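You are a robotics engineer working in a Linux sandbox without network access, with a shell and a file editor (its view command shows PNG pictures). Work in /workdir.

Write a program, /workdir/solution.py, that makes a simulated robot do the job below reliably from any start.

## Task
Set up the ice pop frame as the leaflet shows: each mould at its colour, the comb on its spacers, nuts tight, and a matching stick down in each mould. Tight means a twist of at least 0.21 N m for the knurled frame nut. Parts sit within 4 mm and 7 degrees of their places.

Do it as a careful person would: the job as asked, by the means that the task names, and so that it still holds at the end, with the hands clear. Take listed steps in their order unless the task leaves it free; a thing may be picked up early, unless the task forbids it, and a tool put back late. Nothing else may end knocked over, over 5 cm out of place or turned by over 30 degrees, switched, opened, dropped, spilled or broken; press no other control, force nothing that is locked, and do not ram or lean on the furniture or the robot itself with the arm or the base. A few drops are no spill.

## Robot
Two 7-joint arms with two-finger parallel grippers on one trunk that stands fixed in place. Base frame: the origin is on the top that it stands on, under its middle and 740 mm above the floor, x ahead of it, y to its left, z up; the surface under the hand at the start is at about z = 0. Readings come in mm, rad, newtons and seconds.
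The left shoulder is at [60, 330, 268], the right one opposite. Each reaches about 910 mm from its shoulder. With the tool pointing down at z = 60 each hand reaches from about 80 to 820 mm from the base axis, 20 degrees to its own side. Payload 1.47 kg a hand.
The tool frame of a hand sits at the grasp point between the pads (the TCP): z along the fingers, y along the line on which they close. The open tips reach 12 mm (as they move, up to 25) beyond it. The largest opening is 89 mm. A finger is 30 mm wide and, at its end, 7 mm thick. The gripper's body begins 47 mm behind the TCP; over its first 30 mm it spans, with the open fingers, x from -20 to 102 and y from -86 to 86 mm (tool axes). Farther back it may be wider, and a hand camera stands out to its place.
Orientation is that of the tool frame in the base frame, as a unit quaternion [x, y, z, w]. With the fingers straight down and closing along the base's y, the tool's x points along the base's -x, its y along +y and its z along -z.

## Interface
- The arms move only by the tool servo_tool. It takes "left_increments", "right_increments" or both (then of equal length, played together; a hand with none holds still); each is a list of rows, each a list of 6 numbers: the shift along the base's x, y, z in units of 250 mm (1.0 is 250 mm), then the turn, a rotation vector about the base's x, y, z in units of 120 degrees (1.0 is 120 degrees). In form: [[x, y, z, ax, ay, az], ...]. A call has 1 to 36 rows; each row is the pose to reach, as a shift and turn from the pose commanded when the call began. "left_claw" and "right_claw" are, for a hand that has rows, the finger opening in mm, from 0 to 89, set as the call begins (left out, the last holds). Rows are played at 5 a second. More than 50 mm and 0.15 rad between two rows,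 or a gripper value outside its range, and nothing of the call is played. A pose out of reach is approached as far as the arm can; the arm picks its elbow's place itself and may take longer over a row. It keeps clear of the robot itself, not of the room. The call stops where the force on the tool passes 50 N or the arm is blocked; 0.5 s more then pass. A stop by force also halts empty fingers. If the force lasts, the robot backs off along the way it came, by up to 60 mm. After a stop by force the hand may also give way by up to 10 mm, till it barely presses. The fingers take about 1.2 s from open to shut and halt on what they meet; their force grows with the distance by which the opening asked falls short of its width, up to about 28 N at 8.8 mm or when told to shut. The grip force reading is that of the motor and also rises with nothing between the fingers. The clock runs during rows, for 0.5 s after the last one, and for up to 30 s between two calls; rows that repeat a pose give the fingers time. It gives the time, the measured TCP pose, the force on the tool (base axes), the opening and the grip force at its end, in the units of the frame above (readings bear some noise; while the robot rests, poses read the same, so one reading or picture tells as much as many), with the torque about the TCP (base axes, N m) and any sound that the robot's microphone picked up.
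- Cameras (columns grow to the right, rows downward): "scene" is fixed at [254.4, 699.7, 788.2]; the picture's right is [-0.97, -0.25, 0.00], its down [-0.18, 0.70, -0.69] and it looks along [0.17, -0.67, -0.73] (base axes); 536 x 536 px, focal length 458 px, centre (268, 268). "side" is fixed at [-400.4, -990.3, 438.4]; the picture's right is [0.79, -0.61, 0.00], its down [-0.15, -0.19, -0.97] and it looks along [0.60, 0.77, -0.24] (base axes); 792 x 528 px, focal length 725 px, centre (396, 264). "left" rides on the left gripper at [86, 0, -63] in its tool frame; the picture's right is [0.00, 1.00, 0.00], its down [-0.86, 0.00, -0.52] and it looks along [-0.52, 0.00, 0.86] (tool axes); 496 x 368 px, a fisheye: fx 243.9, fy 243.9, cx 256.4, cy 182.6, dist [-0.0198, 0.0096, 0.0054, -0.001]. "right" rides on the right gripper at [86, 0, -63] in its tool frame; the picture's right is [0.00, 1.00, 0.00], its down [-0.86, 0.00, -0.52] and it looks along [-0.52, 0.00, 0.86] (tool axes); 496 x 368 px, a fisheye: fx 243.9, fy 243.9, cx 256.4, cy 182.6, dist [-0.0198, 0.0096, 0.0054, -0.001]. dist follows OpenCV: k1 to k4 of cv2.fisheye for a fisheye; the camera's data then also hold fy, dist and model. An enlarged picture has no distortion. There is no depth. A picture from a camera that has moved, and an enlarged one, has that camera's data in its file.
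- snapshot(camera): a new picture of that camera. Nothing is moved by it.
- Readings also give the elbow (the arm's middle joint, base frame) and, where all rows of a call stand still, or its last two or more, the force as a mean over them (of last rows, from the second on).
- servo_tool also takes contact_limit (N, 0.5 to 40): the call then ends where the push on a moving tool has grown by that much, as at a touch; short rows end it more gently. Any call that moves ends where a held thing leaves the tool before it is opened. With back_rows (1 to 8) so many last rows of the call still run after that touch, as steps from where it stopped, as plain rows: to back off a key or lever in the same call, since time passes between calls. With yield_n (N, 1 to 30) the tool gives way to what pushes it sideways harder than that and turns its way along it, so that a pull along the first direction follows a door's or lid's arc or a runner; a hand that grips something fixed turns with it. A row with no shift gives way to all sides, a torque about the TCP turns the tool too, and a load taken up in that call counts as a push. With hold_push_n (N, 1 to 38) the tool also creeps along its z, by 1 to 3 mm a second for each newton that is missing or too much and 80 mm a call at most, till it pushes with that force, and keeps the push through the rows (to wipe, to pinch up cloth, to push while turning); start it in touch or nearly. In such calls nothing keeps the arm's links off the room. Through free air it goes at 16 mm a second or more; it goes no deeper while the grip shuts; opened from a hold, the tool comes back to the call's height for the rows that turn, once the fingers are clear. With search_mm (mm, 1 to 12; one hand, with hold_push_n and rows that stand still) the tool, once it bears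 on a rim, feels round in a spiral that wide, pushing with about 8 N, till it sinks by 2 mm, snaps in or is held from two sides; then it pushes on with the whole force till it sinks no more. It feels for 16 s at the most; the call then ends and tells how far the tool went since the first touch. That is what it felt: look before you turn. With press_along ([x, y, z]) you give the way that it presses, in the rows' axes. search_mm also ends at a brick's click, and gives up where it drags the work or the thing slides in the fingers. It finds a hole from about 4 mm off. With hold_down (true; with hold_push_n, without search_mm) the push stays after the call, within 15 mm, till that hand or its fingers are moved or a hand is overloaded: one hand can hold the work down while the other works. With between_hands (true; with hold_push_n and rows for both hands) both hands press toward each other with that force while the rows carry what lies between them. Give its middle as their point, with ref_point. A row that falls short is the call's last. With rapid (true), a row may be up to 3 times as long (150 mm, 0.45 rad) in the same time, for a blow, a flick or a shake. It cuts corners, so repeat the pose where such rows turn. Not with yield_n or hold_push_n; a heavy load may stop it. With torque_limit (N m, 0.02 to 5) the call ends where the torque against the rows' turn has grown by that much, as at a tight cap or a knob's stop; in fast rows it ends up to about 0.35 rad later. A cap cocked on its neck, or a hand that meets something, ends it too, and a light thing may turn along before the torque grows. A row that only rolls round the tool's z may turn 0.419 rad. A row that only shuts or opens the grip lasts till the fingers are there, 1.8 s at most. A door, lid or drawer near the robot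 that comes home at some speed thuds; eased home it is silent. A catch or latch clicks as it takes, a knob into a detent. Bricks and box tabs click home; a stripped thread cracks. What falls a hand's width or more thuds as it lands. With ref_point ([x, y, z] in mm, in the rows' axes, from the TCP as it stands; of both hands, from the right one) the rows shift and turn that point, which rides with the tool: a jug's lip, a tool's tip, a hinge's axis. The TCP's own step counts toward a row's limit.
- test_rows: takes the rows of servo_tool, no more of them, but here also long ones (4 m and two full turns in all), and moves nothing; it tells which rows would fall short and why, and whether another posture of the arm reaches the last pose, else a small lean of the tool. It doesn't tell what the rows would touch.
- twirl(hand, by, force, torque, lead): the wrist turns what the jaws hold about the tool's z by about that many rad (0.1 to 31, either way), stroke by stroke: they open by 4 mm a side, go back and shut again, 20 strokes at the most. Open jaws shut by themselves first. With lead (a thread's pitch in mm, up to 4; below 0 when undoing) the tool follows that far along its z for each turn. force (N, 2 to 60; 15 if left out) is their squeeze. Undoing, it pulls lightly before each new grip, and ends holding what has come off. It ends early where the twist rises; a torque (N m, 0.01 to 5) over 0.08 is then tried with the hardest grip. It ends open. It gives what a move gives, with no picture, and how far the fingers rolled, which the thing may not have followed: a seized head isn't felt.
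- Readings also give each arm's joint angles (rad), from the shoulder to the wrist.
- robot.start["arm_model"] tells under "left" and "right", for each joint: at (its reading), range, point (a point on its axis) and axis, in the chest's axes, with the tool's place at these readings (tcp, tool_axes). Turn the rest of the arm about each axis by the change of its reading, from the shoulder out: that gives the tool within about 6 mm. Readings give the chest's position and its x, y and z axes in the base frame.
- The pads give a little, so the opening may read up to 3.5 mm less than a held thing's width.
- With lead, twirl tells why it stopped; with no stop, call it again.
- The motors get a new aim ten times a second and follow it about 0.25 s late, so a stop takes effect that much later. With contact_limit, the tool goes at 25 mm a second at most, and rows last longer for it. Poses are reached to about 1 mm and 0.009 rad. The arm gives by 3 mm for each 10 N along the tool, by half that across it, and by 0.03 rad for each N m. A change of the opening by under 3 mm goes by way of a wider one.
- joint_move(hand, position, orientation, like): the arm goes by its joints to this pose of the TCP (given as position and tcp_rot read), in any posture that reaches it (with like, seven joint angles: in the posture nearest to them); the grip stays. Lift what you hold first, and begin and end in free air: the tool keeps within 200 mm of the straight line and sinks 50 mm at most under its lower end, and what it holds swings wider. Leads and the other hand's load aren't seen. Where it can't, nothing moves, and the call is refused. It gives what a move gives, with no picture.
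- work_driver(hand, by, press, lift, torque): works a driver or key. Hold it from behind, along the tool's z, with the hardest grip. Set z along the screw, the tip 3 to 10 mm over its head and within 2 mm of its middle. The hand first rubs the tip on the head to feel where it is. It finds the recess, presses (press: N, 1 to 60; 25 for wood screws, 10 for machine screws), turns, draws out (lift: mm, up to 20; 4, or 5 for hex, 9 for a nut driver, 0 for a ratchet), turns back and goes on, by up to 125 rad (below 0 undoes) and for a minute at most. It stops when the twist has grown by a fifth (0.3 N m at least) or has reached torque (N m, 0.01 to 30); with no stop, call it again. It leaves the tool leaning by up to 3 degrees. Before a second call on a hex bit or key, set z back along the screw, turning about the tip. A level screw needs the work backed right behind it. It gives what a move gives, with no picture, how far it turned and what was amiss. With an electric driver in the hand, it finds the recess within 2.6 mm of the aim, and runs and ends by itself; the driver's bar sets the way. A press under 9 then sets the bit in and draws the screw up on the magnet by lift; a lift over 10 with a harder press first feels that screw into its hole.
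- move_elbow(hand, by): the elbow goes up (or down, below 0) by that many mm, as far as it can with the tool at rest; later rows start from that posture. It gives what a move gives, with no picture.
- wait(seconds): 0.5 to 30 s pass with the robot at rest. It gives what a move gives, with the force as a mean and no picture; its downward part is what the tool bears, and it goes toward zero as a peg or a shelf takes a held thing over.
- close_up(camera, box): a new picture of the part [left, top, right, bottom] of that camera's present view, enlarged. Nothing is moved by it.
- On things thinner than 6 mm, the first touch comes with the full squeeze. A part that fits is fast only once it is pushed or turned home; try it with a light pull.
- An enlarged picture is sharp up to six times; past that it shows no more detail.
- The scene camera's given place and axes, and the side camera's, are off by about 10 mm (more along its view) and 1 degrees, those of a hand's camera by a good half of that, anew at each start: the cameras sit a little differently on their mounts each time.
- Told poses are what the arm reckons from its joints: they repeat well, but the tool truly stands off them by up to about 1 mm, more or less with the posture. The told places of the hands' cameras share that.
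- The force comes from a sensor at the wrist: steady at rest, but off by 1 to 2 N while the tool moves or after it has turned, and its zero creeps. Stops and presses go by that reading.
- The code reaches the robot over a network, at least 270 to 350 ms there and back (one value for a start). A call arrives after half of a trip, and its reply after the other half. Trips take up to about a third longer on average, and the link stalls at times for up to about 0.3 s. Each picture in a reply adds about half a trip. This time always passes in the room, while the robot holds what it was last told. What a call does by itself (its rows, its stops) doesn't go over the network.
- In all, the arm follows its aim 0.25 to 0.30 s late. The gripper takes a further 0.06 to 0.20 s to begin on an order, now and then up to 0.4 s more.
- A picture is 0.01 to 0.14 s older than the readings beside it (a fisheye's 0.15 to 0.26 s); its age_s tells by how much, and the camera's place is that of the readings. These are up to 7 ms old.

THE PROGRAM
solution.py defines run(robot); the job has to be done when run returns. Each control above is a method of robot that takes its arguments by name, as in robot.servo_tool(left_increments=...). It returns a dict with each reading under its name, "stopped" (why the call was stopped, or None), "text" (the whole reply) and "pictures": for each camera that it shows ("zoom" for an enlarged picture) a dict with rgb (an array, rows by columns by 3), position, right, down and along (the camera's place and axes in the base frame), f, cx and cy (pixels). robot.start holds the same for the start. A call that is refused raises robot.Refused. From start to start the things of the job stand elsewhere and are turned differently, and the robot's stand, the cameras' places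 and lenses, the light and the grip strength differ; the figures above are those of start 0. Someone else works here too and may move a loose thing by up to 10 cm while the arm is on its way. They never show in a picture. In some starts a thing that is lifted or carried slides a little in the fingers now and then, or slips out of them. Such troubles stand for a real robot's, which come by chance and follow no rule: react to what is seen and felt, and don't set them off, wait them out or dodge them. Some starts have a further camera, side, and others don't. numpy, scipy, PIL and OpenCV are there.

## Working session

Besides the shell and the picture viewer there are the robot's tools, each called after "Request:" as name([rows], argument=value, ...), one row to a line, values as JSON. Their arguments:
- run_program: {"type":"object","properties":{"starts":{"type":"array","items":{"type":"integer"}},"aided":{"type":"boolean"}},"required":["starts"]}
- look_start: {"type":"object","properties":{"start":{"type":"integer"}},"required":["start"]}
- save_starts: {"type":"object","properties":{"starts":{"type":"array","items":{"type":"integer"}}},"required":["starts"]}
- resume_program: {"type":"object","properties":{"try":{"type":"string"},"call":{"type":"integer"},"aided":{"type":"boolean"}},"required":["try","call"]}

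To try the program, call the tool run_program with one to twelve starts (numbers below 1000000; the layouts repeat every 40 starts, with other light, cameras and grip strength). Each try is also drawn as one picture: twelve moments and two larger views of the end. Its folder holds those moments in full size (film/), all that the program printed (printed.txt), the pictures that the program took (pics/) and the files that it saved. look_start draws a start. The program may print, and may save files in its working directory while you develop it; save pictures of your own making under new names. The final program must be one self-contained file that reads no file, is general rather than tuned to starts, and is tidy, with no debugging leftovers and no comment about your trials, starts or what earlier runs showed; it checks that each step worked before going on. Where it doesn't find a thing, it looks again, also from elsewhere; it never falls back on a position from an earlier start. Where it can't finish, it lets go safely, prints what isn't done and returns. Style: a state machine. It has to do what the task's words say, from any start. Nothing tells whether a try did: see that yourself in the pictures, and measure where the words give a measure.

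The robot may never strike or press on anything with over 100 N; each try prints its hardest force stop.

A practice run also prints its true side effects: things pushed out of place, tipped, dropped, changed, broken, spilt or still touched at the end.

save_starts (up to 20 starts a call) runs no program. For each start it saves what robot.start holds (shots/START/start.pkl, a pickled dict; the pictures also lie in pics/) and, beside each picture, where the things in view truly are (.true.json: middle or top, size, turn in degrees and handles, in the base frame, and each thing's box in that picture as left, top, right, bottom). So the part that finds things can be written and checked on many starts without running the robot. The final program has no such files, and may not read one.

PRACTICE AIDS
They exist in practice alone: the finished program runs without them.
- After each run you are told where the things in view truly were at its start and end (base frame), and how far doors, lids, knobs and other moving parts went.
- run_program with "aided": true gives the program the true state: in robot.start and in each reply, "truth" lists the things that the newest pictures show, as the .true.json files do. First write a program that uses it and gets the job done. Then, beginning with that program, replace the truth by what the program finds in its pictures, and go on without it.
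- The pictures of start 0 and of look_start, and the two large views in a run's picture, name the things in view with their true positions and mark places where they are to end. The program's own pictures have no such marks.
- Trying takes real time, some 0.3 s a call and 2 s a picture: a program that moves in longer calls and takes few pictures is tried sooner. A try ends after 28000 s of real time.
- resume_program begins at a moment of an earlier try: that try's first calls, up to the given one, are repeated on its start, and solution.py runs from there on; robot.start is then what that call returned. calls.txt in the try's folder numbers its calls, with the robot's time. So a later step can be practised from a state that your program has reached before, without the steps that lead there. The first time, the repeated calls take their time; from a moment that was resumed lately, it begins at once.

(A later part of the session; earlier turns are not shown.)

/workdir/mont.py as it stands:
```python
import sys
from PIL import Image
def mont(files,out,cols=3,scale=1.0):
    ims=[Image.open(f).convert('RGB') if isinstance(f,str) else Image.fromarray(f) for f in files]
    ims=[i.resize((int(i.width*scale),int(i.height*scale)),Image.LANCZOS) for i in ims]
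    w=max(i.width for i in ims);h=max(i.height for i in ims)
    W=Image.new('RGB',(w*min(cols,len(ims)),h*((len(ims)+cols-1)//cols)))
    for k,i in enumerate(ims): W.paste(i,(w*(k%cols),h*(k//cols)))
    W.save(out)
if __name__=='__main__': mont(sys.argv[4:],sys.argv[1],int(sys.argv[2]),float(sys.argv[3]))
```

View /workdir/v/a.png

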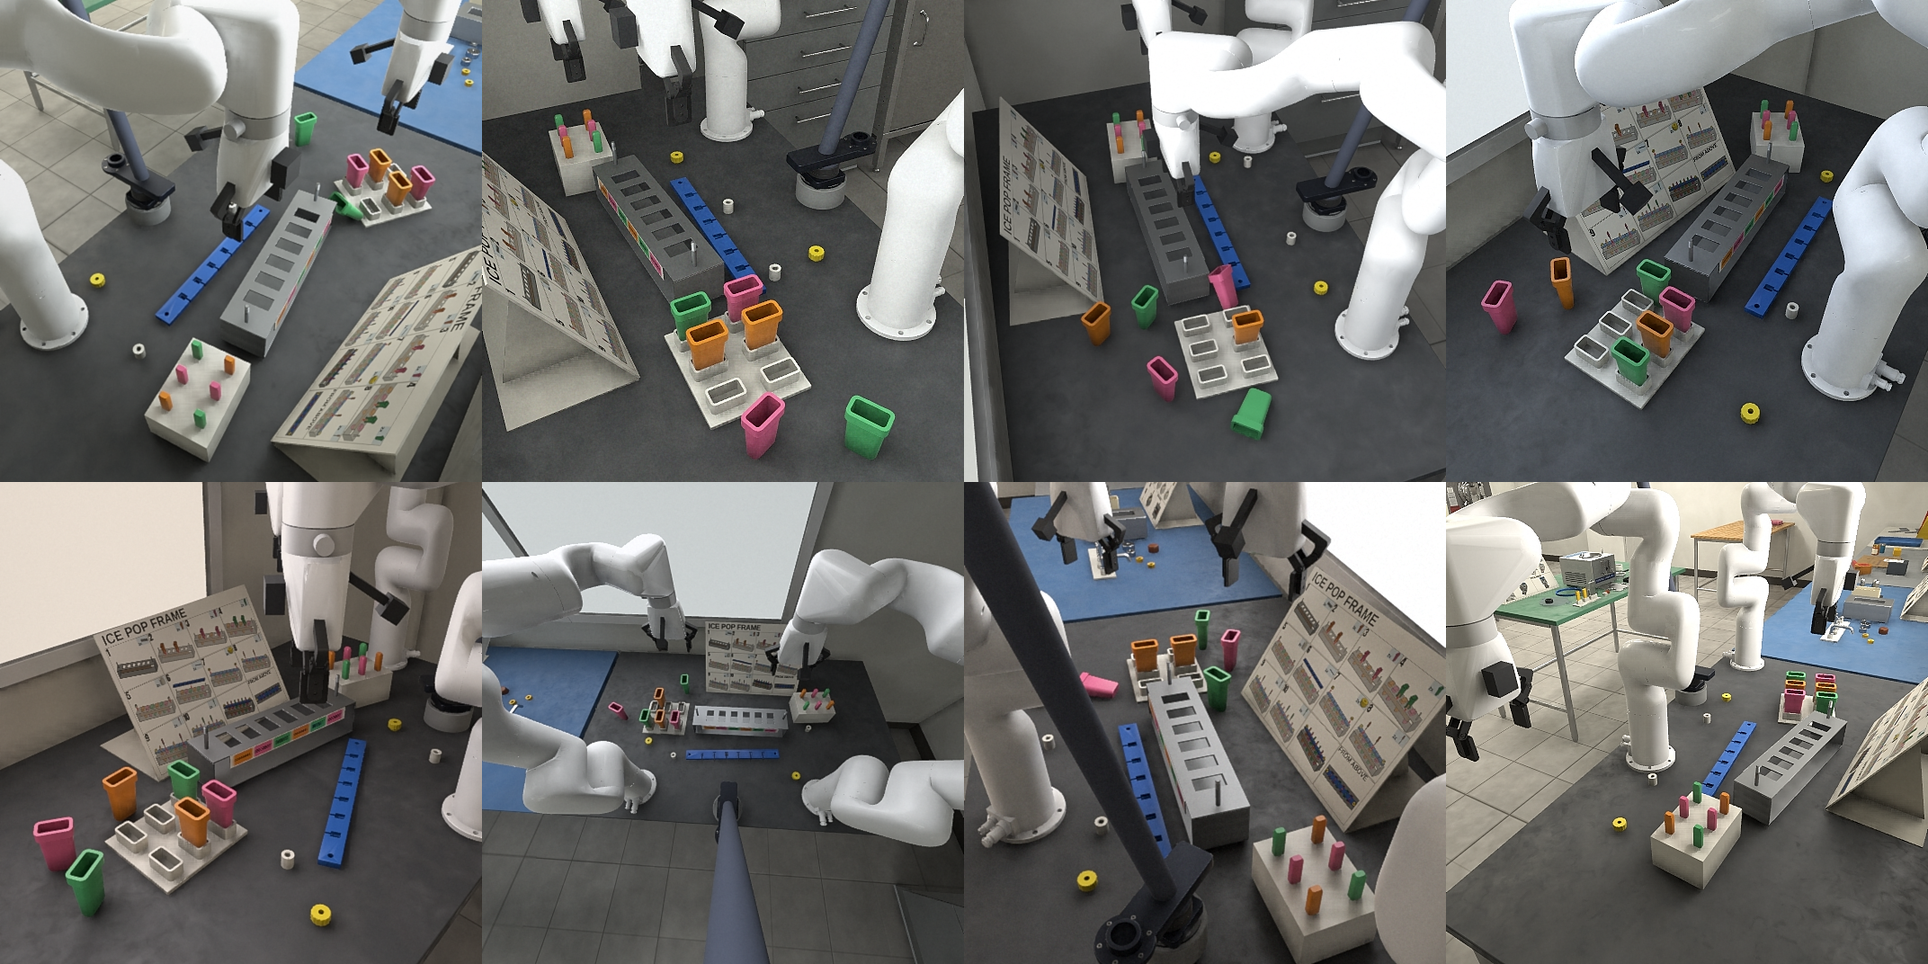

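```bash
cd /workdir; cat > bev.py <<'E'
import pickle,numpy as np,cv2,sys
from mont import mont
out=[]
for s in map(int,sys.argv[1:]):
    d=pickle.load(open(f'shots/{s}/start.pkl','rb'))
    print(s,d['left_position'],d['right_position'],d['left_tcp_rot'],d['right_tcp_rot'])
    for c in('scene','side'):
        P=d['pictures'][c];x,y=np.meshgrid(np.arange(1200,-600,-6.),np.arange(1000,-1000,-6.),indexing='ij')
        X=np.stack([x,y,0*x],-1)-P['position'];z=np.maximum(X@P['along'],1)
        im=cv2.remap(P['rgb'],np.float32(P['f']*(X@P['right'])/z+P['cx']),np.float32(P['f']*(X@P['down'])/z+P['cy']),1)
        im=np.uint8(255*(im/255)**.6)
        for gx in range(-400,1200,400):
            for gy in range(-800,1000,400): cv2.circle(im,((1000-gy)//6,(1200-gx)//6),2,(255,0,0) if gx or gy else (0,255,0),-1)
        cv2.putText(im,str(s),(5,20),0,.7,(255,255,0),2);out.append(im)
mont(out,'v/a.png',6)
E
python3 bev.py 0 5 21 25 33 36 3 39 22; python3 -c "
import pickle
print([s for s in range(40) if 'side' not in pickle.load(open(f'shots/{s}/start.pkl','rb'))['pictures']])"
```

```text
0 [454.1, 89.2, 274.6] [462.3, -365.1, 283.4] [0.0, 1.0, 0.0, 0.0] [0.002, 1.0, 0.001, 0.0]
5 [391.4, 498.6, 294.0] [386.0, 63.8, 344.8] [0.0, 1.0, 0.0, 0.0] [0.0, 1.0, 0.0, 0.001]
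21 [399.7, 449.5, 345.6] [391.9, 15.2, 377.6] [0.002, 1.0, 0.001, 0.0] [0.001, 1.0, 0.0, 0.0]
25 [406.6, 487.3, 308.3] [462.0, -12.2, 346.9] [0.0, 1.0, -0.001, 0.0] [-0.001, 1.0, 0.001, -0.001]
33 [387.9, 419.4, 310.5] [317.7, 41.0, 372.5] [0.0, 1.0, 0.001, 0.001] [0.0, 1.0, 0.0, 0.0]
36 [466.9, 459.5, 286.8] [387.7, 56.5, 351.1] [-0.001, 1.0, 0.001, 0.0] [0.0, 1.0, 0.0, 0.0]
3 [434.0, 420.6, 310.6] [389.3, 44.5, 285.1] [0.0, 1.0, -0.001, -0.001] [0.0, 1.0, 0.0, 0.0]
39 [386.8, -60.9, 323.8] [68.4, -730.5, 309.2] [-0.001, 1.0, 0.0, 0.0] [0.0, 1.0, 0.0, 0.0]
22 [462.9, -9.3, 314.3] [357.4, -396.1, 375.9] [0.0, 1.0, 0.0, 0.0] [0.0, 1.0, 0.0, 0.0]
[]
```

View /workdir/v/a.png

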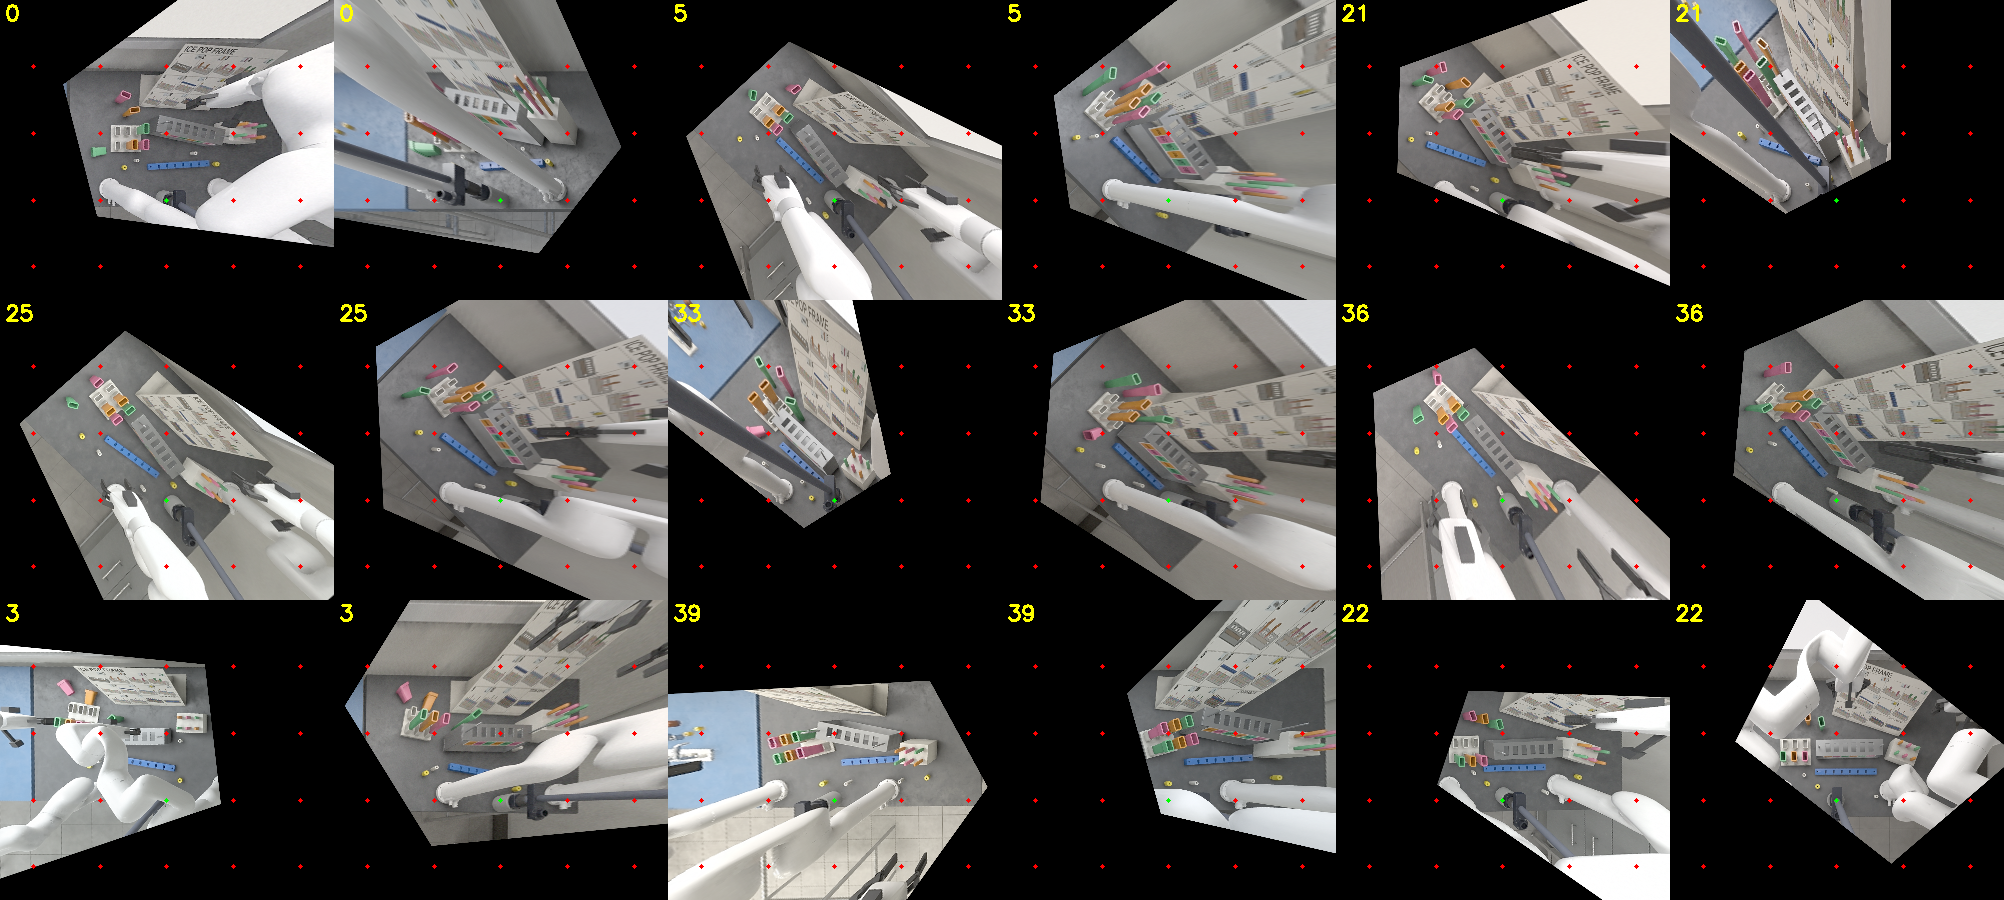

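```bash
cd /workdir; mkdir -p src
cat > src/a_geometry.py <<'E'
"""Sets up the ice pop frame in the leaflet's order: moulds, spacers, comb, nuts, sticks.

Every thing is found by fitting its shape to pictures from the hand cameras. Lengths are in mm,
angles in rad, and a pose is a 4 x 4 matrix in the base frame unless its name says otherwise.
"""
import itertools

import cv2
import numpy as np
from scipy import fft, ndimage
from scipy.spatial.transform import Rotation

DEG = np.pi / 180
X, Y, Z = np.eye(3)
HANDS = ("left", "right")


# ---------------------------------------------------------------- geometry

def norm(v):
    return np.sqrt(np.sum(np.square(v), axis=-1))


def unit(v):
    return v / np.maximum(norm(v), 1e-9)[..., None]


def wrap(angle):
    return (angle + np.pi) % (2 * np.pi) - np.pi


def shift(v):
    pose = np.eye(4)
    pose[:3, 3] = v
    return pose


def turn(vector):
    pose = np.eye(4)
    pose[:3, :3] = cv2.Rodrigues(np.asarray(vector, float))[0]
    return pose


def inverse(pose):
    back = np.eye(4)
    back[:3, :3] = pose[:3, :3].T
    back[:3, 3] = -back[:3, :3] @ pose[:3, 3]
    return back


def apply(pose, points):
    return np.asarray(points, float) @ pose[:3, :3].T + pose[:3, 3]


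def flat(x, y, yaw, z=0.0):
    return shift([x, y, z]) @ turn(Z * yaw)


def heading(v):
    return np.arctan2(v[1], v[0])


def turn_between(a, b):
    """The rotation vector, in base axes, that takes pose a to pose b."""
    return Rotation.from_matrix(b[:3, :3] @ a[:3, :3].T).as_rotvec()


def lean_between(u, v):
    """The shortest rotation vector that takes direction u to direction v."""
    axis = np.cross(u, v)
    if norm(axis) < 1e-6:
        axis = np.cross(u, Y if abs(u[1]) < 0.9 else X)
    return unit(axis) * np.arccos(np.clip(u @ v, -1, 1))


def about(point, vector):
    return shift(point) @ turn(vector) @ shift(-np.asarray(point))


def tilt_of(pose):
    return np.arccos(np.clip(pose[2, 2], -1, 1))


# ---------------------------------------------------------------- shapes

def oblong(sx, sy, z, corner=0.0, at=(0, 0), steps=4):
    """A level ring of points round a rectangle, whose corners may be rounded."""
    ring = []
    for k, (u, v) in enumerate([(1, 1), (-1, 1), (-1, -1), (1, -1)]):
        for a in (k + np.linspace(0, 1, steps + 1 if corner else 1)) * np.pi / 2:
            ring.append([at[0] + u * (sx / 2 - corner) + corner * np.cos(a),
                         at[1] + v * (sy / 2 - corner) + corner * np.sin(a), z])
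    return np.array(ring)


def circle(diameter, z, at=(0, 0), steps=28):
    a = np.arange(steps) * 2 * np.pi / steps
    return np.c_[at[0] + diameter / 2 * np.cos(a), at[1] + diameter / 2 * np.sin(a), np.full(steps, z)]


class Solid:
    """A convex solid through rings of points, given from the lowest up."""

    def __init__(self, *rings, drawn=True):
        rings = np.array(rings)
        after = np.roll(rings, -1, axis=1)
        sides = unit(np.cross(after[:-1] - rings[:-1], rings[1:] - rings[:-1]))
        top = unit(np.cross(rings[0], after[0]).sum(0))
        caps = np.broadcast_to(top, rings[:1].shape)
        faces = np.concatenate([-caps, sides, caps])
        level = np.stack([rings, after, faces[:-1], faces[1:]], axis=2)
        rising = np.stack([rings[:-1], rings[1:], sides, np.roll(sides, 1, axis=1)], axis=2)
        edges = np.concatenate([level, rising]).reshape(-1, 4, 3)
        self.edges = edges if drawn else edges[:0]
        self.corners = rings.reshape(-1, 3)
        self.normals = np.vstack([sides.reshape(-1, 3), -top, top])
        on_face = np.vstack([rings[:-1].reshape(-1, 3), rings[0, 0], rings[-1, 0]])
        self.offsets = np.sum(self.normals * on_face, axis=1)
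        self.middle = self.corners.mean(0)
        self.radius = norm(self.corners - self.middle).max()

    def cuts(self, eye, points):
        """Which of the lines from the eye to these points pass through the solid."""
        rays = points - eye
        along = np.clip(rays @ (self.middle - eye) / np.sum(rays * rays, axis=1), 0, 1)
        near = norm(eye + rays * along[:, None] - self.middle) < self.radius
        if near.any():
            slope = rays[near] @ self.normals.T
            slope[slope == 0] = 1e-9
            at = (self.offsets - 0.2 - self.normals @ eye) / slope
            near[near] = np.where(slope < 0, at, 0).max(1) < np.minimum(np.where(slope > 0, at, 1).min(1), 1)
        return near


def block(sx, sy, low, high, at=(0, 0), drawn=True):
    return Solid(oblong(sx, sy, low, at=at), oblong(sx, sy, high, at=at), drawn=drawn)


class Shape:
    """Solids and the rims of their holes, as points along every edge that can show in a picture."""

    def __init__(self, solids, rims=(), spacing=2.0):
        self.solids = solids
        edges = [s.edges for s in solids]
        for ring, normal in rims:
            facing = np.broadcast_to(normal, ring.shape)
            edges.append(np.stack([ring, np.roll(ring, -1, axis=0), facing, facing], axis=1))
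        edges = np.concatenate(edges)
        counts = np.ceil(norm(edges[:, 1] - edges[:, 0]) / spacing + 0.013).astype(int)
        along = np.concatenate([(np.arange(n) + 0.5) / n for n in counts])[:, None]
        start, end, self.face_a, self.face_b = np.repeat(edges, counts, axis=0).transpose(1, 0, 2)
        self.points = start + along * (end - start)
        self.tangents = unit(end - start)
        bend = np.sum(self.face_a * self.face_b, axis=1)
        self.sharp = (bend < 0.75) | (bend > 0.99999)
        self.corners = np.vstack([s.corners for s in solids])
        self.low, self.high = self.corners.min(0), self.corners.max(0)
        self.middle = (self.low + self.high) / 2
        self.radius = norm(self.corners - self.middle).max()

    def hides(self, eye, points):
        hidden = np.zeros(len(points), bool)
        for solid in self.solids:
            hidden |= solid.cuts(eye, points)
        return hidden
E
cat > src/c_vision.py <<'E'


# ---------------------------------------------------------------- pictures

HUES = {"orange": (12, 42), "yellow": (43, 70), "green": (105, 175), "blue": (200, 245), "pink": (305, 357)}
COLOURS = ["dark", "white"] + list(HUES)


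class Body:
    """A shape somewhere in the room."""

    def __init__(self, shape, pose, colour=None):
        self.shape, self.pose, self.colour = shape, pose, colour

    @property
    def middle(self):
        return apply(self.pose, self.shape.middle)

    def hides(self, eye, points):
        back = inverse(self.pose)
        return self.shape.hides(apply(back, eye), apply(back, points))


class Mount:
    """How a camera truly sits, from where it is said to sit."""

    def __init__(self):
        self.pose = np.eye(4)


class View:
    """A picture without distortion, with its camera and the parts of the robot that may be in it."""

    def __init__(self, picture, mount, robot_bodies=()):
        self.rgb = cv2.GaussianBlur(np.asarray(picture["rgb"], np.float32), (0, 0), 0.7)
        self.size = np.array(self.rgb.shape[1::-1])
        self.told = camera_pose(picture)
        self.f = picture["f"]
        self.centre = np.array([picture["cx"], picture["cy"]]) - 0.5
        self.mount = mount
        self.robot_bodies = list(robot_bodies)
        self.colours = sort_colours(self.rgb)

    @property
    def pose(self):
        return self.told @ self.mount.pose

    def project(self, points):
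        local = apply(inverse(self.pose), points)
        return self.centre + self.f * local[..., :2] / np.maximum(local[..., 2:], 1.0)

    def holds(self, pixels, border=0):
        return np.all((pixels >= border) & (pixels <= self.size - 1 - border), axis=-1)

    def scale(self, point):
        """Pixels for each mm at this point."""
        return self.f / max(apply(inverse(self.pose), point)[2], 40.0)

    def mask(self, colour):
        return self.colours == COLOURS.index(colour)


def camera_pose(picture):
    pose = shift(picture["position"])
    axes = np.column_stack([picture["right"], picture["down"], picture["along"]])
    pose[:3, :3] = Rotation.from_matrix(axes).as_matrix()
    return pose


def sort_colours(rgb):
    """Each pixel's index in COLOURS, once the cast of the grey surroundings is taken out."""
    some = rgb[::4, ::4].reshape(-1, 3)
    grey = some[(np.ptp(some, axis=1) < 0.25 * some.max(1)) & (some.max(1) > 35) & (some.max(1) < 245)]
    cast = grey.mean(0) if len(grey) > 200 else np.ones(3)
    hue, strength, value = cv2.split(cv2.cvtColor(rgb * np.float32(cast.mean() / cast), cv2.COLOR_RGB2HSV))
    table_value = np.percentile(grey.max(1), 35) if len(grey) > 200 else 80
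    colours = np.uint8((strength < 0.25) & (value > np.clip(1.55 * table_value, 85, 150)))
    vivid = (strength > 0.27) & (strength * value > 14)
    for name, (low, high) in HUES.items():
        colours[vivid & (hue >= low) & (hue <= high) & ((name != "blue") | (strength > 0.42))] = COLOURS.index(name)
    return colours


def sample(image, pixels):
    pixels = np.float32(pixels)
    return cv2.remap(image, pixels[..., 0], pixels[..., 1], cv2.INTER_LINEAR, borderMode=cv2.BORDER_REPLICATE)


# ---------------------------------------------------------------- fitting shapes to pictures

class Trace:
    """The edges that a body should show in a view, and what the picture holds across each of them."""

    def __init__(self, view, body, others, reach, by_colour=False):
        shape, camera = body.shape, view.pose
        eye = apply(inverse(body.pose), camera[:3, 3])
        sight = eye - shape.points
        front_a = np.sum(shape.face_a * sight, axis=1) > 0
        front_b = np.sum(shape.face_b * sight, axis=1) > 0
        outline = front_a != front_b
        index = np.flatnonzero(outline if by_colour else outline | (shape.sharp & front_a))
        index = index[view.holds(view.project(apply(body.pose, shape.points[index])), 3)]
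        index = index[~shape.hides(eye, shape.points[index])]
        if by_colour:
            beside = shape.points[index] + 0.6 * (shape.face_a + shape.face_b)[index]
            index = index[~shape.hides(eye, eye + 3 * (beside - eye))]
        for other in itertools.chain(others, view.robot_bodies):
            if other is not body and len(index) and may_overlap(camera[:3, 3], body, other):
                index = index[~other.hides(camera[:3, 3], apply(body.pose, shape.points[index]))]
        self.index, self.reach = index, reach
        if not len(index):
            return
        axes = body.pose[:3, :3].T
        self.points = apply(body.pose, shape.points[index])
        self.pixels = view.project(self.points)
        along = unit(view.project(self.points + 0.1 * shape.tangents[index] @ axes) - self.pixels)
        outward = view.project(self.points + 0.1 * (shape.face_a + shape.face_b)[index] @ axes) - self.pixels
        across = along[:, ::-1] * [1, -1]
        across[np.sum(across * outward, axis=1) < 0] *= -1
        local = apply(inverse(camera), self.points)
        slope = np.c_[across, -np.sum(across * local[:, :2], axis=1) / local[:, 2]]
        self.gain = (slope * view.f / local[:, 2:]) @ camera[:3, :3].T
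        line = self.pixels[:, None] + np.arange(-reach - 2, reach + 3)[:, None] * across[:, None]
        image = np.float32(view.mask(body.colour)) if by_colour else view.rgb
        profile = sum(sample(image, line + k * along[:, None]) for k in (-1.5, 0, 1.5)) / 3
        if by_colour:
            profile = ndimage.gaussian_filter1d(profile, 1.0, axis=1)
            self.contrast = 10 * np.maximum(profile[:, :-2] - profile[:, 2:], 0)
        else:
            change = norm(profile[:, 2:] - profile[:, :-2])
            self.contrast = change / (3 + 0.035 * profile[:, 1:-1].mean(2))

    def edges(self):
        """For each point, how many pixels off its likeliest edge lies, and how clear that is (0 to 1)."""
        before, here, after = self.contrast[:, :-2], self.contrast[:, 1:-1], self.contrast[:, 2:]
        steps = np.arange(-self.reach, self.reach + 1)
        peak = (here >= before) & (here > after) & (here > 0.8)
        clear = np.where(peak, here / (here + 2), 0)
        best = np.argmax(clear * np.exp(-np.square(steps / self.reach)), axis=1)
        pick = np.arange(len(best)), best
        a, b, c = before[pick], here[pick], after[pick]
        return steps[best] + np.clip(0.5 * (c - a) / np.maximum(2 * b - a - c, 1e-6), -0.5, 0.5), clear[pick]


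def may_overlap(eye, a, b):
    to_a, to_b = a.middle - eye, b.middle - eye
    far_a, far_b = np.sqrt(to_a @ to_a), np.sqrt(to_b @ to_b)
    if far_a < a.shape.radius or far_b < b.shape.radius:
        return True
    return to_a @ to_b > far_a * far_b * np.cos(np.arcsin(a.shape.radius / far_a) + np.arcsin(b.shape.radius / far_b))


class Freedom:
    """How far a fit may move something: the spread of three shifts (mm) and three turns (degrees)."""

    def __init__(self, thing, spread, axes=None):
        self.thing = thing
        self.spread = np.array(spread, float) * [1, 1, 1, DEG, DEG, DEG] + 1e-7
        self.axes = shift(thing.middle) if axes is None else axes
        self.first = thing.pose
        self.moved = np.zeros(6)

    def move(self, step):
        self.moved += step
        self.thing.pose = self.axes @ shift(self.moved[:3]) @ turn(self.moved[3:]) @ inverse(self.axes) @ self.first


def pixel_rates(trace, axes):
    """How the traced edges move in the picture with shifts along and turns about these axes."""
    lever = np.cross(trace.points - axes[:3, 3], trace.gain)
    return np.c_[trace.gain @ axes[:3, :3], lever @ axes[:3, :3]]


ON_TABLE = (30, 30, 0, 0, 0, 20)
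ANY_WAY = (30, 30, 30, 20, 20, 20)
ARM_ERROR = np.array([0.4, 0.4, 0.4, 0.06 * DEG, 0.06 * DEG, 0.06 * DEG])


def fit(views, bodies, others=(), reaches=(8, 4, 2, 2), by_colour=False, mounts=()):
    """Moves bodies and camera mounts (given as Freedoms) until their edges lie on those in the views.

    With several views, each camera may also stand a little off its told place.
    """
    free = list(bodies) + list(mounts)
    size = 6 * len(free)
    stiffness = np.concatenate([f.spread for f in free]) ** -2
    slack = np.diag((ARM_ERROR * (1 if len(views) > 1 else 1e-3)) ** -2)
    for reach in reaches:
        equations = []
        for view in views:
            rows = []
            for k, body in enumerate(bodies):
                trace = Trace(view, body.thing, others, reach, by_colour)
                if len(trace.index):
                    rates = np.zeros((len(trace.index), size + 6))
                    rates[:, 6 * k:6 * k + 6] = pixel_rates(trace, body.axes @ shift(body.moved[:3]))
                    rates[:, size:] = -pixel_rates(trace, view.pose)
                    for j, mount in enumerate(mounts, len(bodies)):
                        if mount.thing is view.mount:
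                            rates[:, 6 * j:6 * j + 6] = rates[:, size:]
                    rows.append((rates, *trace.edges()))
            if rows:
                equations.append([np.concatenate(column) for column in zip(*rows)])
        errors = [offsets for _, offsets, _ in equations]
        for tolerance in (0.7 * reach, 0.45 * reach, 0.3 * reach, 0.3 * reach):
            matrix = np.diag(stiffness)
            pull = -stiffness * np.concatenate([f.moved for f in free])
            own_shares = []
            for (rates, offsets, clear), error in zip(equations, errors):
                weight = clear / np.square(1 + np.square(error / tolerance)) / max(1.0, 0.3 * reach) ** 2
                sums = (rates.T * weight) @ np.c_[rates, offsets]
                own = np.linalg.solve(sums[size:, size:-1] + slack, sums[size:])
                rest = sums[:size] - sums[:size, size:-1] @ own
                matrix += rest[:, :size]
                pull += rest[:, -1]
                own_shares.append(own)
            step = np.linalg.solve(matrix, pull)
            errors = [offsets - rates @ np.r_[step, own[:, -1] - own[:, :size] @ step]
                      for (rates, offsets, _), own in zip(equations, own_shares)]
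        for k, freedom in enumerate(free):
            freedom.move(step[6 * k:6 * k + 6])


def slide(views, body, others, span, directions=(X, Y), by_colour=False):
    """Shifts a body by up to span along two directions, to where most of its edges meet edges."""
    steps = np.linspace(-span, span, 41)
    moves = (steps[:, None, None] * directions[0] + steps[None, :, None] * directions[1]).reshape(-1, 3)
    votes = np.zeros(len(moves))
    for view in views:
        probe = Trace(view, body, others, 1, by_colour)
        if not len(probe.index):
            continue
        reach = int(np.clip(1.2 * span * np.median(norm(probe.gain)), 3, 150))
        trace = Trace(view, body, others, reach, by_colour)
        clear = ndimage.maximum_filter1d(trace.contrast / (trace.contrast + 2), 1 + 2 * (reach // 25), axis=1)
        clear = ndimage.gaussian_filter1d(clear, 0.5 + reach / 40, axis=1)
        clear = np.pad(clear - clear.mean(1, keepdims=True), ((0, 0), (1, 1)))
        column = np.clip(np.rint(trace.gain @ moves.T).astype(int) + reach + 2, 0, 2 * reach + 4)
        votes += np.take_along_axis(clear, column, axis=1).sum(0)
    body.pose = shift(moves[np.argmax((votes + 1e-6) * (1 - 0.1 * norm(moves) / span))]) @ body.pose


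def support(views, body, others=(), within=0.5):
    """The share of a body's edges that the views show within so many mm, and the number of points tried."""
    found = tried = 0
    for view in views:
        trace = Trace(view, body, others, 4)
        if len(trace.index):
            offsets, clear = trace.edges()
            found += np.sum((clear > 0) & (np.abs(offsets) < np.maximum(1.2, within * norm(trace.gain))))
            tried += len(offsets)
    return found / max(tried, 1), tried
E
cat > dev.py <<'E'
import numpy as np,cv2,pickle,glob
from mont import mont
def load(*parts):
    g={}
    for f in sorted(glob.glob('/workdir/src/*.py')):
        if (not parts and not f.split('/')[-1].startswith('z')) or f.split('/')[-1][0] in parts: exec(compile(open(f).read(),f,'exec'),g)
    return g
def overlay(g,view,bodies,others=(),up=2,crop=None,reach=3):
    im=cv2.resize(np.uint8(np.clip(view.rgb,0,255)),None,fx=up,fy=up,interpolation=cv2.INTER_CUBIC);allp=[]
    for b in bodies:
        t=g['Trace'](view,b,others,reach)
        if not len(t.index): continue
        o,c=t.edges();allp.append(t.pixels)
        for p,oo,cc in zip(t.pixels,o,c):
            cv2.circle(im,tuple(np.int32(((p+.5)*up-.5)*16)),14,(0,255,0) if cc>0 and abs(oo)<1.2 else (255,0,0),-1,cv2.LINE_AA,4)
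    if crop and allp:
        P=np.vstack(allp)*up;c=(P.min(0)+P.max(0))/2;r=np.ptp(P,axis=0).max()/2*1.2+8
        im=cv2.warpAffine(im,np.array([[1,0,r-c[0]],[0,1,r-c[1]]])*crop/(2*r),(crop,crop))
    return im
E
cat > dims.py <<'E'
from dev import *
g=load('a','c');globals().update(g)
def fitdims(make,par,sets,mounts=(),reaches=(8,6,4,3,2,2,2),fixed=()):
    # sets: list of (body, views, spread)
    names=[k for k in par if k not in fixed]
    for reach in reaches:
        sh=make(**par);d=[]
        for k in names:
            for e in(1e-4,-1e-4):
                s2=make(**{**par,k:par[k]+e})
                if s2.points.shape==sh.points.shape: d.append((s2.points-sh.points)/e);break
        nv=sum(len(v) for b,v,s in sets);N=len(names)+6*(len(sets)+len(mounts)+nv);rows=[];iv=0
        pri=np.r_[np.full(len(names),3.),np.concatenate([Freedom(b,s).spread for b,v,s in sets]),np.tile([5,5,5,.01,.01,.01],len(mounts)),np.tile(ARM_ERROR,nv)]
        cur=np.zeros(N)
        for i,(b,vs,s) in enumerate(sets):
            b.shape=sh
            for v in vs:
                if not hasattr(v,'nu'): v.nu=np.zeros(6)
                t=Trace(v,b,[],reach);o0=len(names)+6*(len(sets)+len(mounts)+iv);iv+=1;cur[o0:o0+6]=v.nu
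                if not len(t.index):continue
                J=np.zeros((len(t.index),N))
                for j in range(len(names)): J[:,j]=np.sum((d[j][t.index]@b.pose[:3,:3].T)*t.gain,1)
                o=len(names)+6*i;J[:,o:o+6]=pixel_rates(t,shift(b.middle));c=-pixel_rates(t,v.pose);J[:,o0:o0+6]=c
                for j,m in enumerate(mounts):
                    if m is v.mount:o=len(names)+6*(len(sets)+j);J[:,o:o+6]=c
                rows.append((J,*t.edges()))
        J,r,c=[np.concatenate(x) for x in zip(*rows)];e=r
        for tol in(.8,.5,.35):
            w=c/(1+(e/(tol*reach))**2)**2;H=(J.T*w)@J+np.diag(pri**-2);x=np.linalg.solve(H,(J.T*w)@r-cur*pri**-2);e=r-J@x
        for j,k in enumerate(names):par[k]+=x[j]
        x=x[len(names):].reshape(-1,6);T=lambda x:shift(x[:3])@turn(x[3:]);iv=len(sets)+len(mounts)
        for i,(b,vs,s) in enumerate(sets):
            b.pose=shift(b.middle)@T(x[i])@shift(-b.middle)@b.pose
            for v in vs: v.told=v.told@T(x[iv]);v.nu=v.nu+x[iv];iv+=1
        for j,m in enumerate(mounts):m.pose=m.pose@T(x[len(sets)+j])
    sd=np.sqrt(np.diag(np.linalg.inv(H)))
    print({k:'%.2f±%.2f'%(par[k],sd[j]) for j,k in enumerate(names)},'med',np.median(np.abs(e)).round(2))
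    for b,v,s in sets: b.shape=make(**par)
def show(p): return p[:3,3].round(2),(Rotation.from_matrix(p[:3,:3]).as_rotvec()/DEG).round(2)
def frame(L,W,H,th,pitch,sx,sy,stud,d,top,ch):
    so=[block(L,W,H-th,H)]+[Solid(circle(d,H,(s*stud,0)),circle(d,top-ch,(s*stud,0)),circle(d-2*ch,top,(s*stud,0))) for s in(-1,1)]
    return Shape(so,[(oblong(sx,sy,H,at=((i-2.5)*pitch,0)),Z) for i in range(6)],3)
def comb(L,W,H,pitch,sx,sy,stud,d):
    return Shape([block(L,W,0,H)],[(oblong(sx,sy,H,at=((i-2.5)*pitch,0)),Z) for i in range(6)]+[(circle(d,H,(s*stud,0)),Z) for s in(-1,1)],3)
if __name__=='__main__':
    log=pickle.load(open('runs/005_start0/log.pkl','rb'));M=Mount();V=lambda *t:[View(p,M) for p in log if p['tag'] in t]
    cp=dict(L=368,W=36,H=12,pitch=48,sx=11,sy=17,stud=168,d=9);C=Body(comb(**cp),flat(203,-82,-86*DEG),'blue');fv=V('frame')
    fit(fv+V('comb'),[Freedom(C,ON_TABLE)],reaches=(25,12,6,3,3),by_colour=True,mounts=[Freedom(M,(5,5,5,.6,.6,.6),np.eye(4))]);print(show(M.pose),show(C.pose))
    fitdims(comb,cp,[(C,V('frame','comb'),ON_TABLE)],[M],fixed=('L',));print(show(M.pose),show(C.pose))
    fp=dict(L=372,W=90,H=80,th=3,pitch=cp['pitch'],sx=28,sy=51,stud=cp['stud'],d=8,top=130,ch=1);F=Body(frame(**fp),flat(396,-80,-102*DEG))
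    slide(fv,F,[],8);fitdims(frame,fp,[(F,fv,ON_TABLE)],[M],fixed=('L','th','ch','d'),reaches=(5,4,3,2,2));vs=fv+V('stud','slot')
    fitdims(frame,fp,[(F,vs,ON_TABLE)],[M],fixed=('L',));print(show(M.pose),show(F.pose));print(np.array([v.nu/[1,1,1,DEG,DEG,DEG] for v in vs]).round(2))
    pickle.dump(M.pose,open('exp/mountL0.pkl','wb'))
    mont([overlay(g,v,[F]) for v in vs[5:]],'v/a.png',3,.6)
E
time python3 dims.py
```

```text
(array([ 0.72,  1.96, -6.82]), array([-0.03,  0.45,  0.16])) (array([203.54, -82.83,   0.  ]), array([ -0.  ,  -0.  , -86.39]))
{'W': '36.88±0.08', 'H': '1.13±0.19', 'pitch': '48.21±0.05', 'sx': '11.73±0.18', 'sy': '16.21±0.15', 'stud': '170.03±0.09', 'd': '9.08±0.12'} med 0.21
(array([ 0.81, -3.56,  1.52]), array([-0.3 ,  0.4 ,  0.32])) (array([203.96, -82.2 ,   0.  ]), array([ -0.  ,  -0.  , -86.46]))
{'W': '92.56±0.09', 'H': '80.06±1.20', 'pitch': '47.91±0.03', 'sx': '27.24±0.08', 'sy': '50.48±0.18', 'stud': '170.27±0.17', 'top': '137.60±1.22'} med 0.28
{'W': '92.30±0.05', 'H': '79.90±0.62', 'th': '3.11±0.08', 'pitch': '48.03±0.02', 'sx': '27.56±0.04', 'sy': '52.25±0.09', 'stud': '169.88±0.05', 'd': '7.65±0.05', 'top': '137.48±0.63', 'ch': '0.86±0.04'} med 0.34
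(array([ 0.62,  2.6 , -8.69]), array([0.02, 0.46, 0.34])) (array([396.45, -79.93,   0.  ]), array([  -0.  ,    0.  , -101.91]))
[[-0.06 -0.22  0.06  0.02 -0.01 -0.03]
 [-0.16 -0.04  0.27 -0.   -0.03 -0.02]
 [ 0.01 -0.14  0.49  0.01 -0.02 -0.02]
 [-0.22 -0.17  0.36  0.03 -0.03 -0.01]
 [-0.15  0.11  0.33 -0.    0.01 -0.02]
 [ 0.08  0.14 -0.81  0.    0.05  0.02]
 [ 0.19  0.28 -0.45 -0.04  0.01 -0.  ]
 [ 0.25  0.11 -0.01  0.03  0.01  0.03]
 [-0.27 -0.08 -0.    0.01 -0.03  0.02]
 [ 0.18 -0.08 -0.45 -0.04  0.01  0.03]
 [ 0.14  0.1   0.23 -0.01  0.03 -0.01]]
real	0m2.450s
user	0m3.244s
sys	0m0.235s
```

```bash
cd /workdir; cat > d2.py <<'E'
from dims import *
log=pickle.load(open('runs/005_start0/log.pkl','rb'));M=Mount();V=lambda *t:[View(p,M) for p in log if p['tag'] in t]
M.pose=shift([.6,-.5,-1.5])@turn(np.array([0.02,.46,.34])*DEG)
fp=dict(L=372,W=92,H=72.3,th=3,pitch=48,sx=27.6,sy=52,stud=170,d=8,top=130,ch=1);F=Body(frame(**fp),flat(396.4,-80,-101.9*DEG));fv=V('frame')
vs=fv+V('stud','slot')
fit(vs,[Freedom(F,ON_TABLE)],reaches=(8,6,3,3),mounts=[Freedom(M,(5,5,5,.6,.6,.6),np.eye(4))])
fitdims(frame,fp,[(F,vs,ON_TABLE)],[M],fixed=('pitch','top'),reaches=(3,2,2,2));print(show(M.pose),show(F.pose))
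cp=dict(L=368,W=36,H=12,pitch=48,sx=11,sy=17,stud=170,d=9);C=Body(comb(**cp),flat(203.5,-82.3,-86.4*DEG),'blue')
cv=V('frame','comb');fitdims(comb,cp,[(C,cv,ON_TABLE)],[],fixed=('L',),reaches=(4,3,3,2,2));print(show(C.pose))
def mould(rx,ry,rc,rz,H,bx,by,bc,tx,ty,tc,ix,iy,ic):
    return Shape([Solid(oblong(rx,ry,rz,rc),oblong(rx,ry,H,rc)),Solid(oblong(bx,by,0,bc),oblong(tx,ty,rz,tc))],[(oblong(ix,iy,H,ic),Z)])
mp=dict(rx=32,ry=56,rc=7,rz=72,H=84,bx=20,by=42,bc=6,tx=26,ty=50,tc=6,ix=22,iy=46,ic=4)
A=Body(mould(**mp),flat(505,233,9*DEG),'orange');B=Body(A.shape,flat(283,400,-83*DEG,13)@turn(Y*-85*DEG)@shift([0,0,-42]),'green');av,bv=V('mould'),V('lying')
fit(bv,[Freedom(B,ANY_WAY)],by_colour=True)
fitdims(mould,mp,[(A,av,(30,30,5,0,0,20)),(B,bv,ANY_WAY)],fixed=('H','ry'));print(show(A.pose),B.middle,tilt_of(B.pose)/DEG)
def spacer(d,H,h): return Shape([Solid(circle(d,0),circle(d,H))],[(circle(h,H),Z)],1)
sp=dict(d=20,H=22,h=11.5);S=Body(spacer(**sp),flat(230,174,0),'white');sv=V('spacer');fitdims(spacer,sp,[(S,sv,ON_TABLE)]);print(show(S.pose))
log=pickle.load(open('runs/007_start0/log.pkl','rb'))
def stick(hx,hy,c,hz,H,tz,tx,ty,bx,by,pz,px,py):
    return Shape([Solid(oblong(hx,hy,hz,c,steps=2),oblong(hx,hy,tz,c,steps=2),oblong(tx,ty,H,c,steps=2)),Solid(oblong(px,py,0),oblong(bx,by,pz),oblong(bx,by,hz))],[],1)
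kp=dict(hx=12,hy=16,c=3,hz=72,H=116,tz=114,tx=9,ty=13,bx=3,by=10,pz=6,px=1.2,py=7);kv=V('stick');sets=[]
for v,p in zip(kv,[p for p in log if p['tag']=='stick']):
    T=shift(p['read']['right_position']);T[:3,:3]=Rotation.from_quat(p['read']['right_tcp_rot']).as_matrix()
    K=Body(stick(**kp),T@shift([0,0,119])@turn(X*np.pi),'orange');fit([v],[Freedom(K,(2,2,2,1,1,.1))],by_colour=True);sets.append((K,[v],(2,2,2,1,1,.1)));print((inverse(T)@K.pose)[:3,3])
fitdims(stick,kp,sets,fixed=('H','c'),reaches=(3,3,2,2))
pickle.dump(M.pose,open('exp/mountL0.pkl','wb'))
mont([overlay(g,v,[F]) for v in vs[6:8]]+[overlay(g,cv[-1],[C])]+[overlay(g,v,[b],crop=992) for v,b in((av[1],A),(bv[1],B),(kv[0],sets[0][0]))],'v/a.png',3,.5)
E
python3 d2.py
```

```text
{'L': '372.33±0.17', 'W': '91.66±0.09', 'H': '74.18±0.18', 'th': '4.77±0.41', 'sx': '27.34±0.06', 'sy': '51.60±0.07', 'stud': '170.13±0.08', 'd': '7.42±0.07', 'ch': '0.65±0.07'} med 0.47
(array([ 1.  ,  0.69, -3.39]), array([-0.02,  0.31,  0.43])) (array([397.12, -80.56,   0.  ]), array([  -0.  ,   -0.  , -102.07]))
{'W': '36.98±0.07', 'H': '2.08±0.20', 'pitch': '48.66±0.06', 'sx': '11.98±0.18', 'sy': '16.71±0.15', 'stud': '172.11±0.17', 'd': '7.57±0.18'} med 0.23
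(array([201.71, -81.47,   0.  ]), array([  0.  ,   0.  , -86.63]))
{'rx': '31.87±0.08', 'rc': '8.31±0.12', 'rz': '69.85±0.04', 'bx': '17.54±0.27', 'by': '43.62±0.17', 'bc': '6.43±0.40', 'tx': '31.63±0.20', 'ty': '50.53±0.16', 'tc': '12.54±0.35', 'ix': '21.46±0.07', 'iy': '45.17±0.12', 'ic': '3.86±0.20'} med 0.21
(array([505.3 , 231.91,  -1.88]), array([-0.  ,  0.  ,  8.41])) [283.50983142 399.68936753   9.0564881 ] 84.60447901282869
{'d': '19.84±0.04', 'H': '21.42±0.08', 'h': '10.02±0.09'} med 0.18
(array([230.48, 173.24,  -0.  ]), array([ 0.  , -0.  ,  1.72]))
[-2.90716076e+00  4.89311027e-02  1.21447832e+02]
[  0.3464621   -0.83693596 120.5894879 ]
{'hx': '11.74±0.13', 'hy': '15.74±0.14', 'hz': '72.31±0.30', 'tz': '111.75±1.45', 'tx': '6.52±1.00', 'ty': '14.17±0.70', 'bx': '2.85±0.07', 'by': '9.62±0.09', 'pz': '5.43±1.01', 'px': '1.19±0.49', 'py': '7.64±0.50'} med 0.25
```

View /workdir/v/a.png

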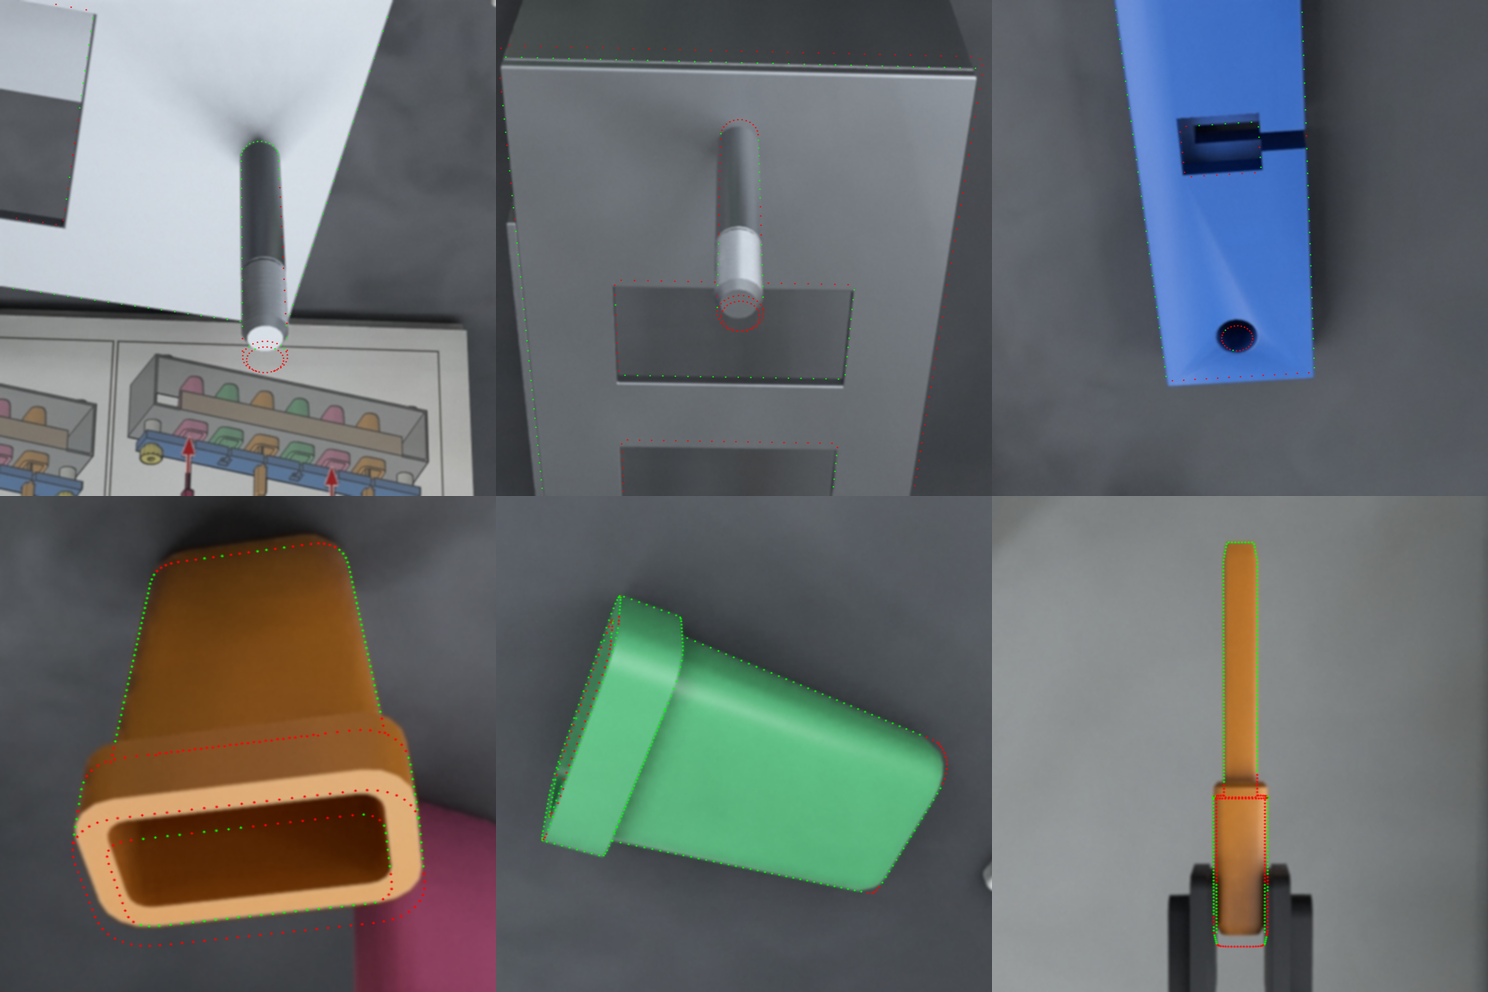

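```bash
cd /workdir; sed -i 's/shift(\[.6,-.5,-1.5\])/shift([.6,2.6,-8.7])/; s/H=72.3/H=80/; s/reaches=(3,2,2,2))/reaches=(5,4,3,2,2,2))/; s/sx=11,sy=17,stud=170,d=9/sx=14,sy=20,stud=170,d=10/; s/hz=72,H=116/hz=70,H=116/; s/shift(\[0,0,119\])/shift([0,0,122])/; s/fixed=(.H.,.c.),reaches=(3,3,2,2)/fixed=("H","c"),reaches=(8,6,4,3,2,2)/; s/(2,2,2,1,1,.1)/(9,9,9,1,1,.1)/g; s/rz=72/rz=70/' d2.py; python3 d2.py
```

```text
{'L': '371.66±0.13', 'W': '92.20±0.07', 'H': '79.61±0.09', 'th': '3.15±0.08', 'sx': '27.54±0.04', 'sy': '51.77±0.07', 'stud': '169.84±0.05', 'd': '7.80±0.04', 'ch': '0.86±0.03'} med 0.35
(array([ 0.42,  2.51, -8.11]), array([0.02, 0.47, 0.47])) (array([396.61, -79.96,  -0.  ]), array([  -0.  ,    0.  , -102.05]))
{'W': '36.46±0.06', 'H': '10.92±0.15', 'pitch': '48.18±0.04', 'sx': '11.34±0.13', 'sy': '16.67±0.15', 'stud': '169.97±0.08', 'd': '9.43±0.09'} med 0.46
(array([203.1 , -81.51,   0.  ]), array([ -0.  ,  -0.  , -86.63]))
{'rx': '32.18±0.07', 'rc': '8.04±0.10', 'rz': '69.89±0.04', 'bx': '18.64±0.24', 'by': '43.60±0.16', 'bc': '7.04±0.37', 'tx': '26.86±0.30', 'ty': '50.20±0.15', 'tc': '8.61±0.38', 'ix': '21.58±0.07', 'iy': '45.51±0.11', 'ic': '3.85±0.19'} med 0.14
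(array([5.0483e+02, 2.3262e+02, 2.8000e-01]), array([ 0.  , -0.  ,  8.47])) [283.40162244 399.93726006  13.56626915] 84.61057293731857
{'d': '20.26±0.04', 'H': '22.00±0.08', 'h': '11.55±0.05'} med 0.11
(array([229.93, 173.6 ,  -0.  ]), array([0.  , 0.  , 2.16]))
[ -1.73811783  -0.20651411 122.00893018]
[  0.62704804  -5.18149999 120.90829161]
{'hx': '11.69±0.16', 'hy': '16.16±0.14', 'hz': '70.71±0.29', 'tz': '111.67±0.72', 'tx': '8.90±2.62', 'ty': '12.01±0.59', 'bx': '2.87±0.08', 'by': '9.88±0.09', 'pz': '6.15±1.05', 'px': '0.75±0.64', 'py': '7.91±0.49'} med 0.19
```

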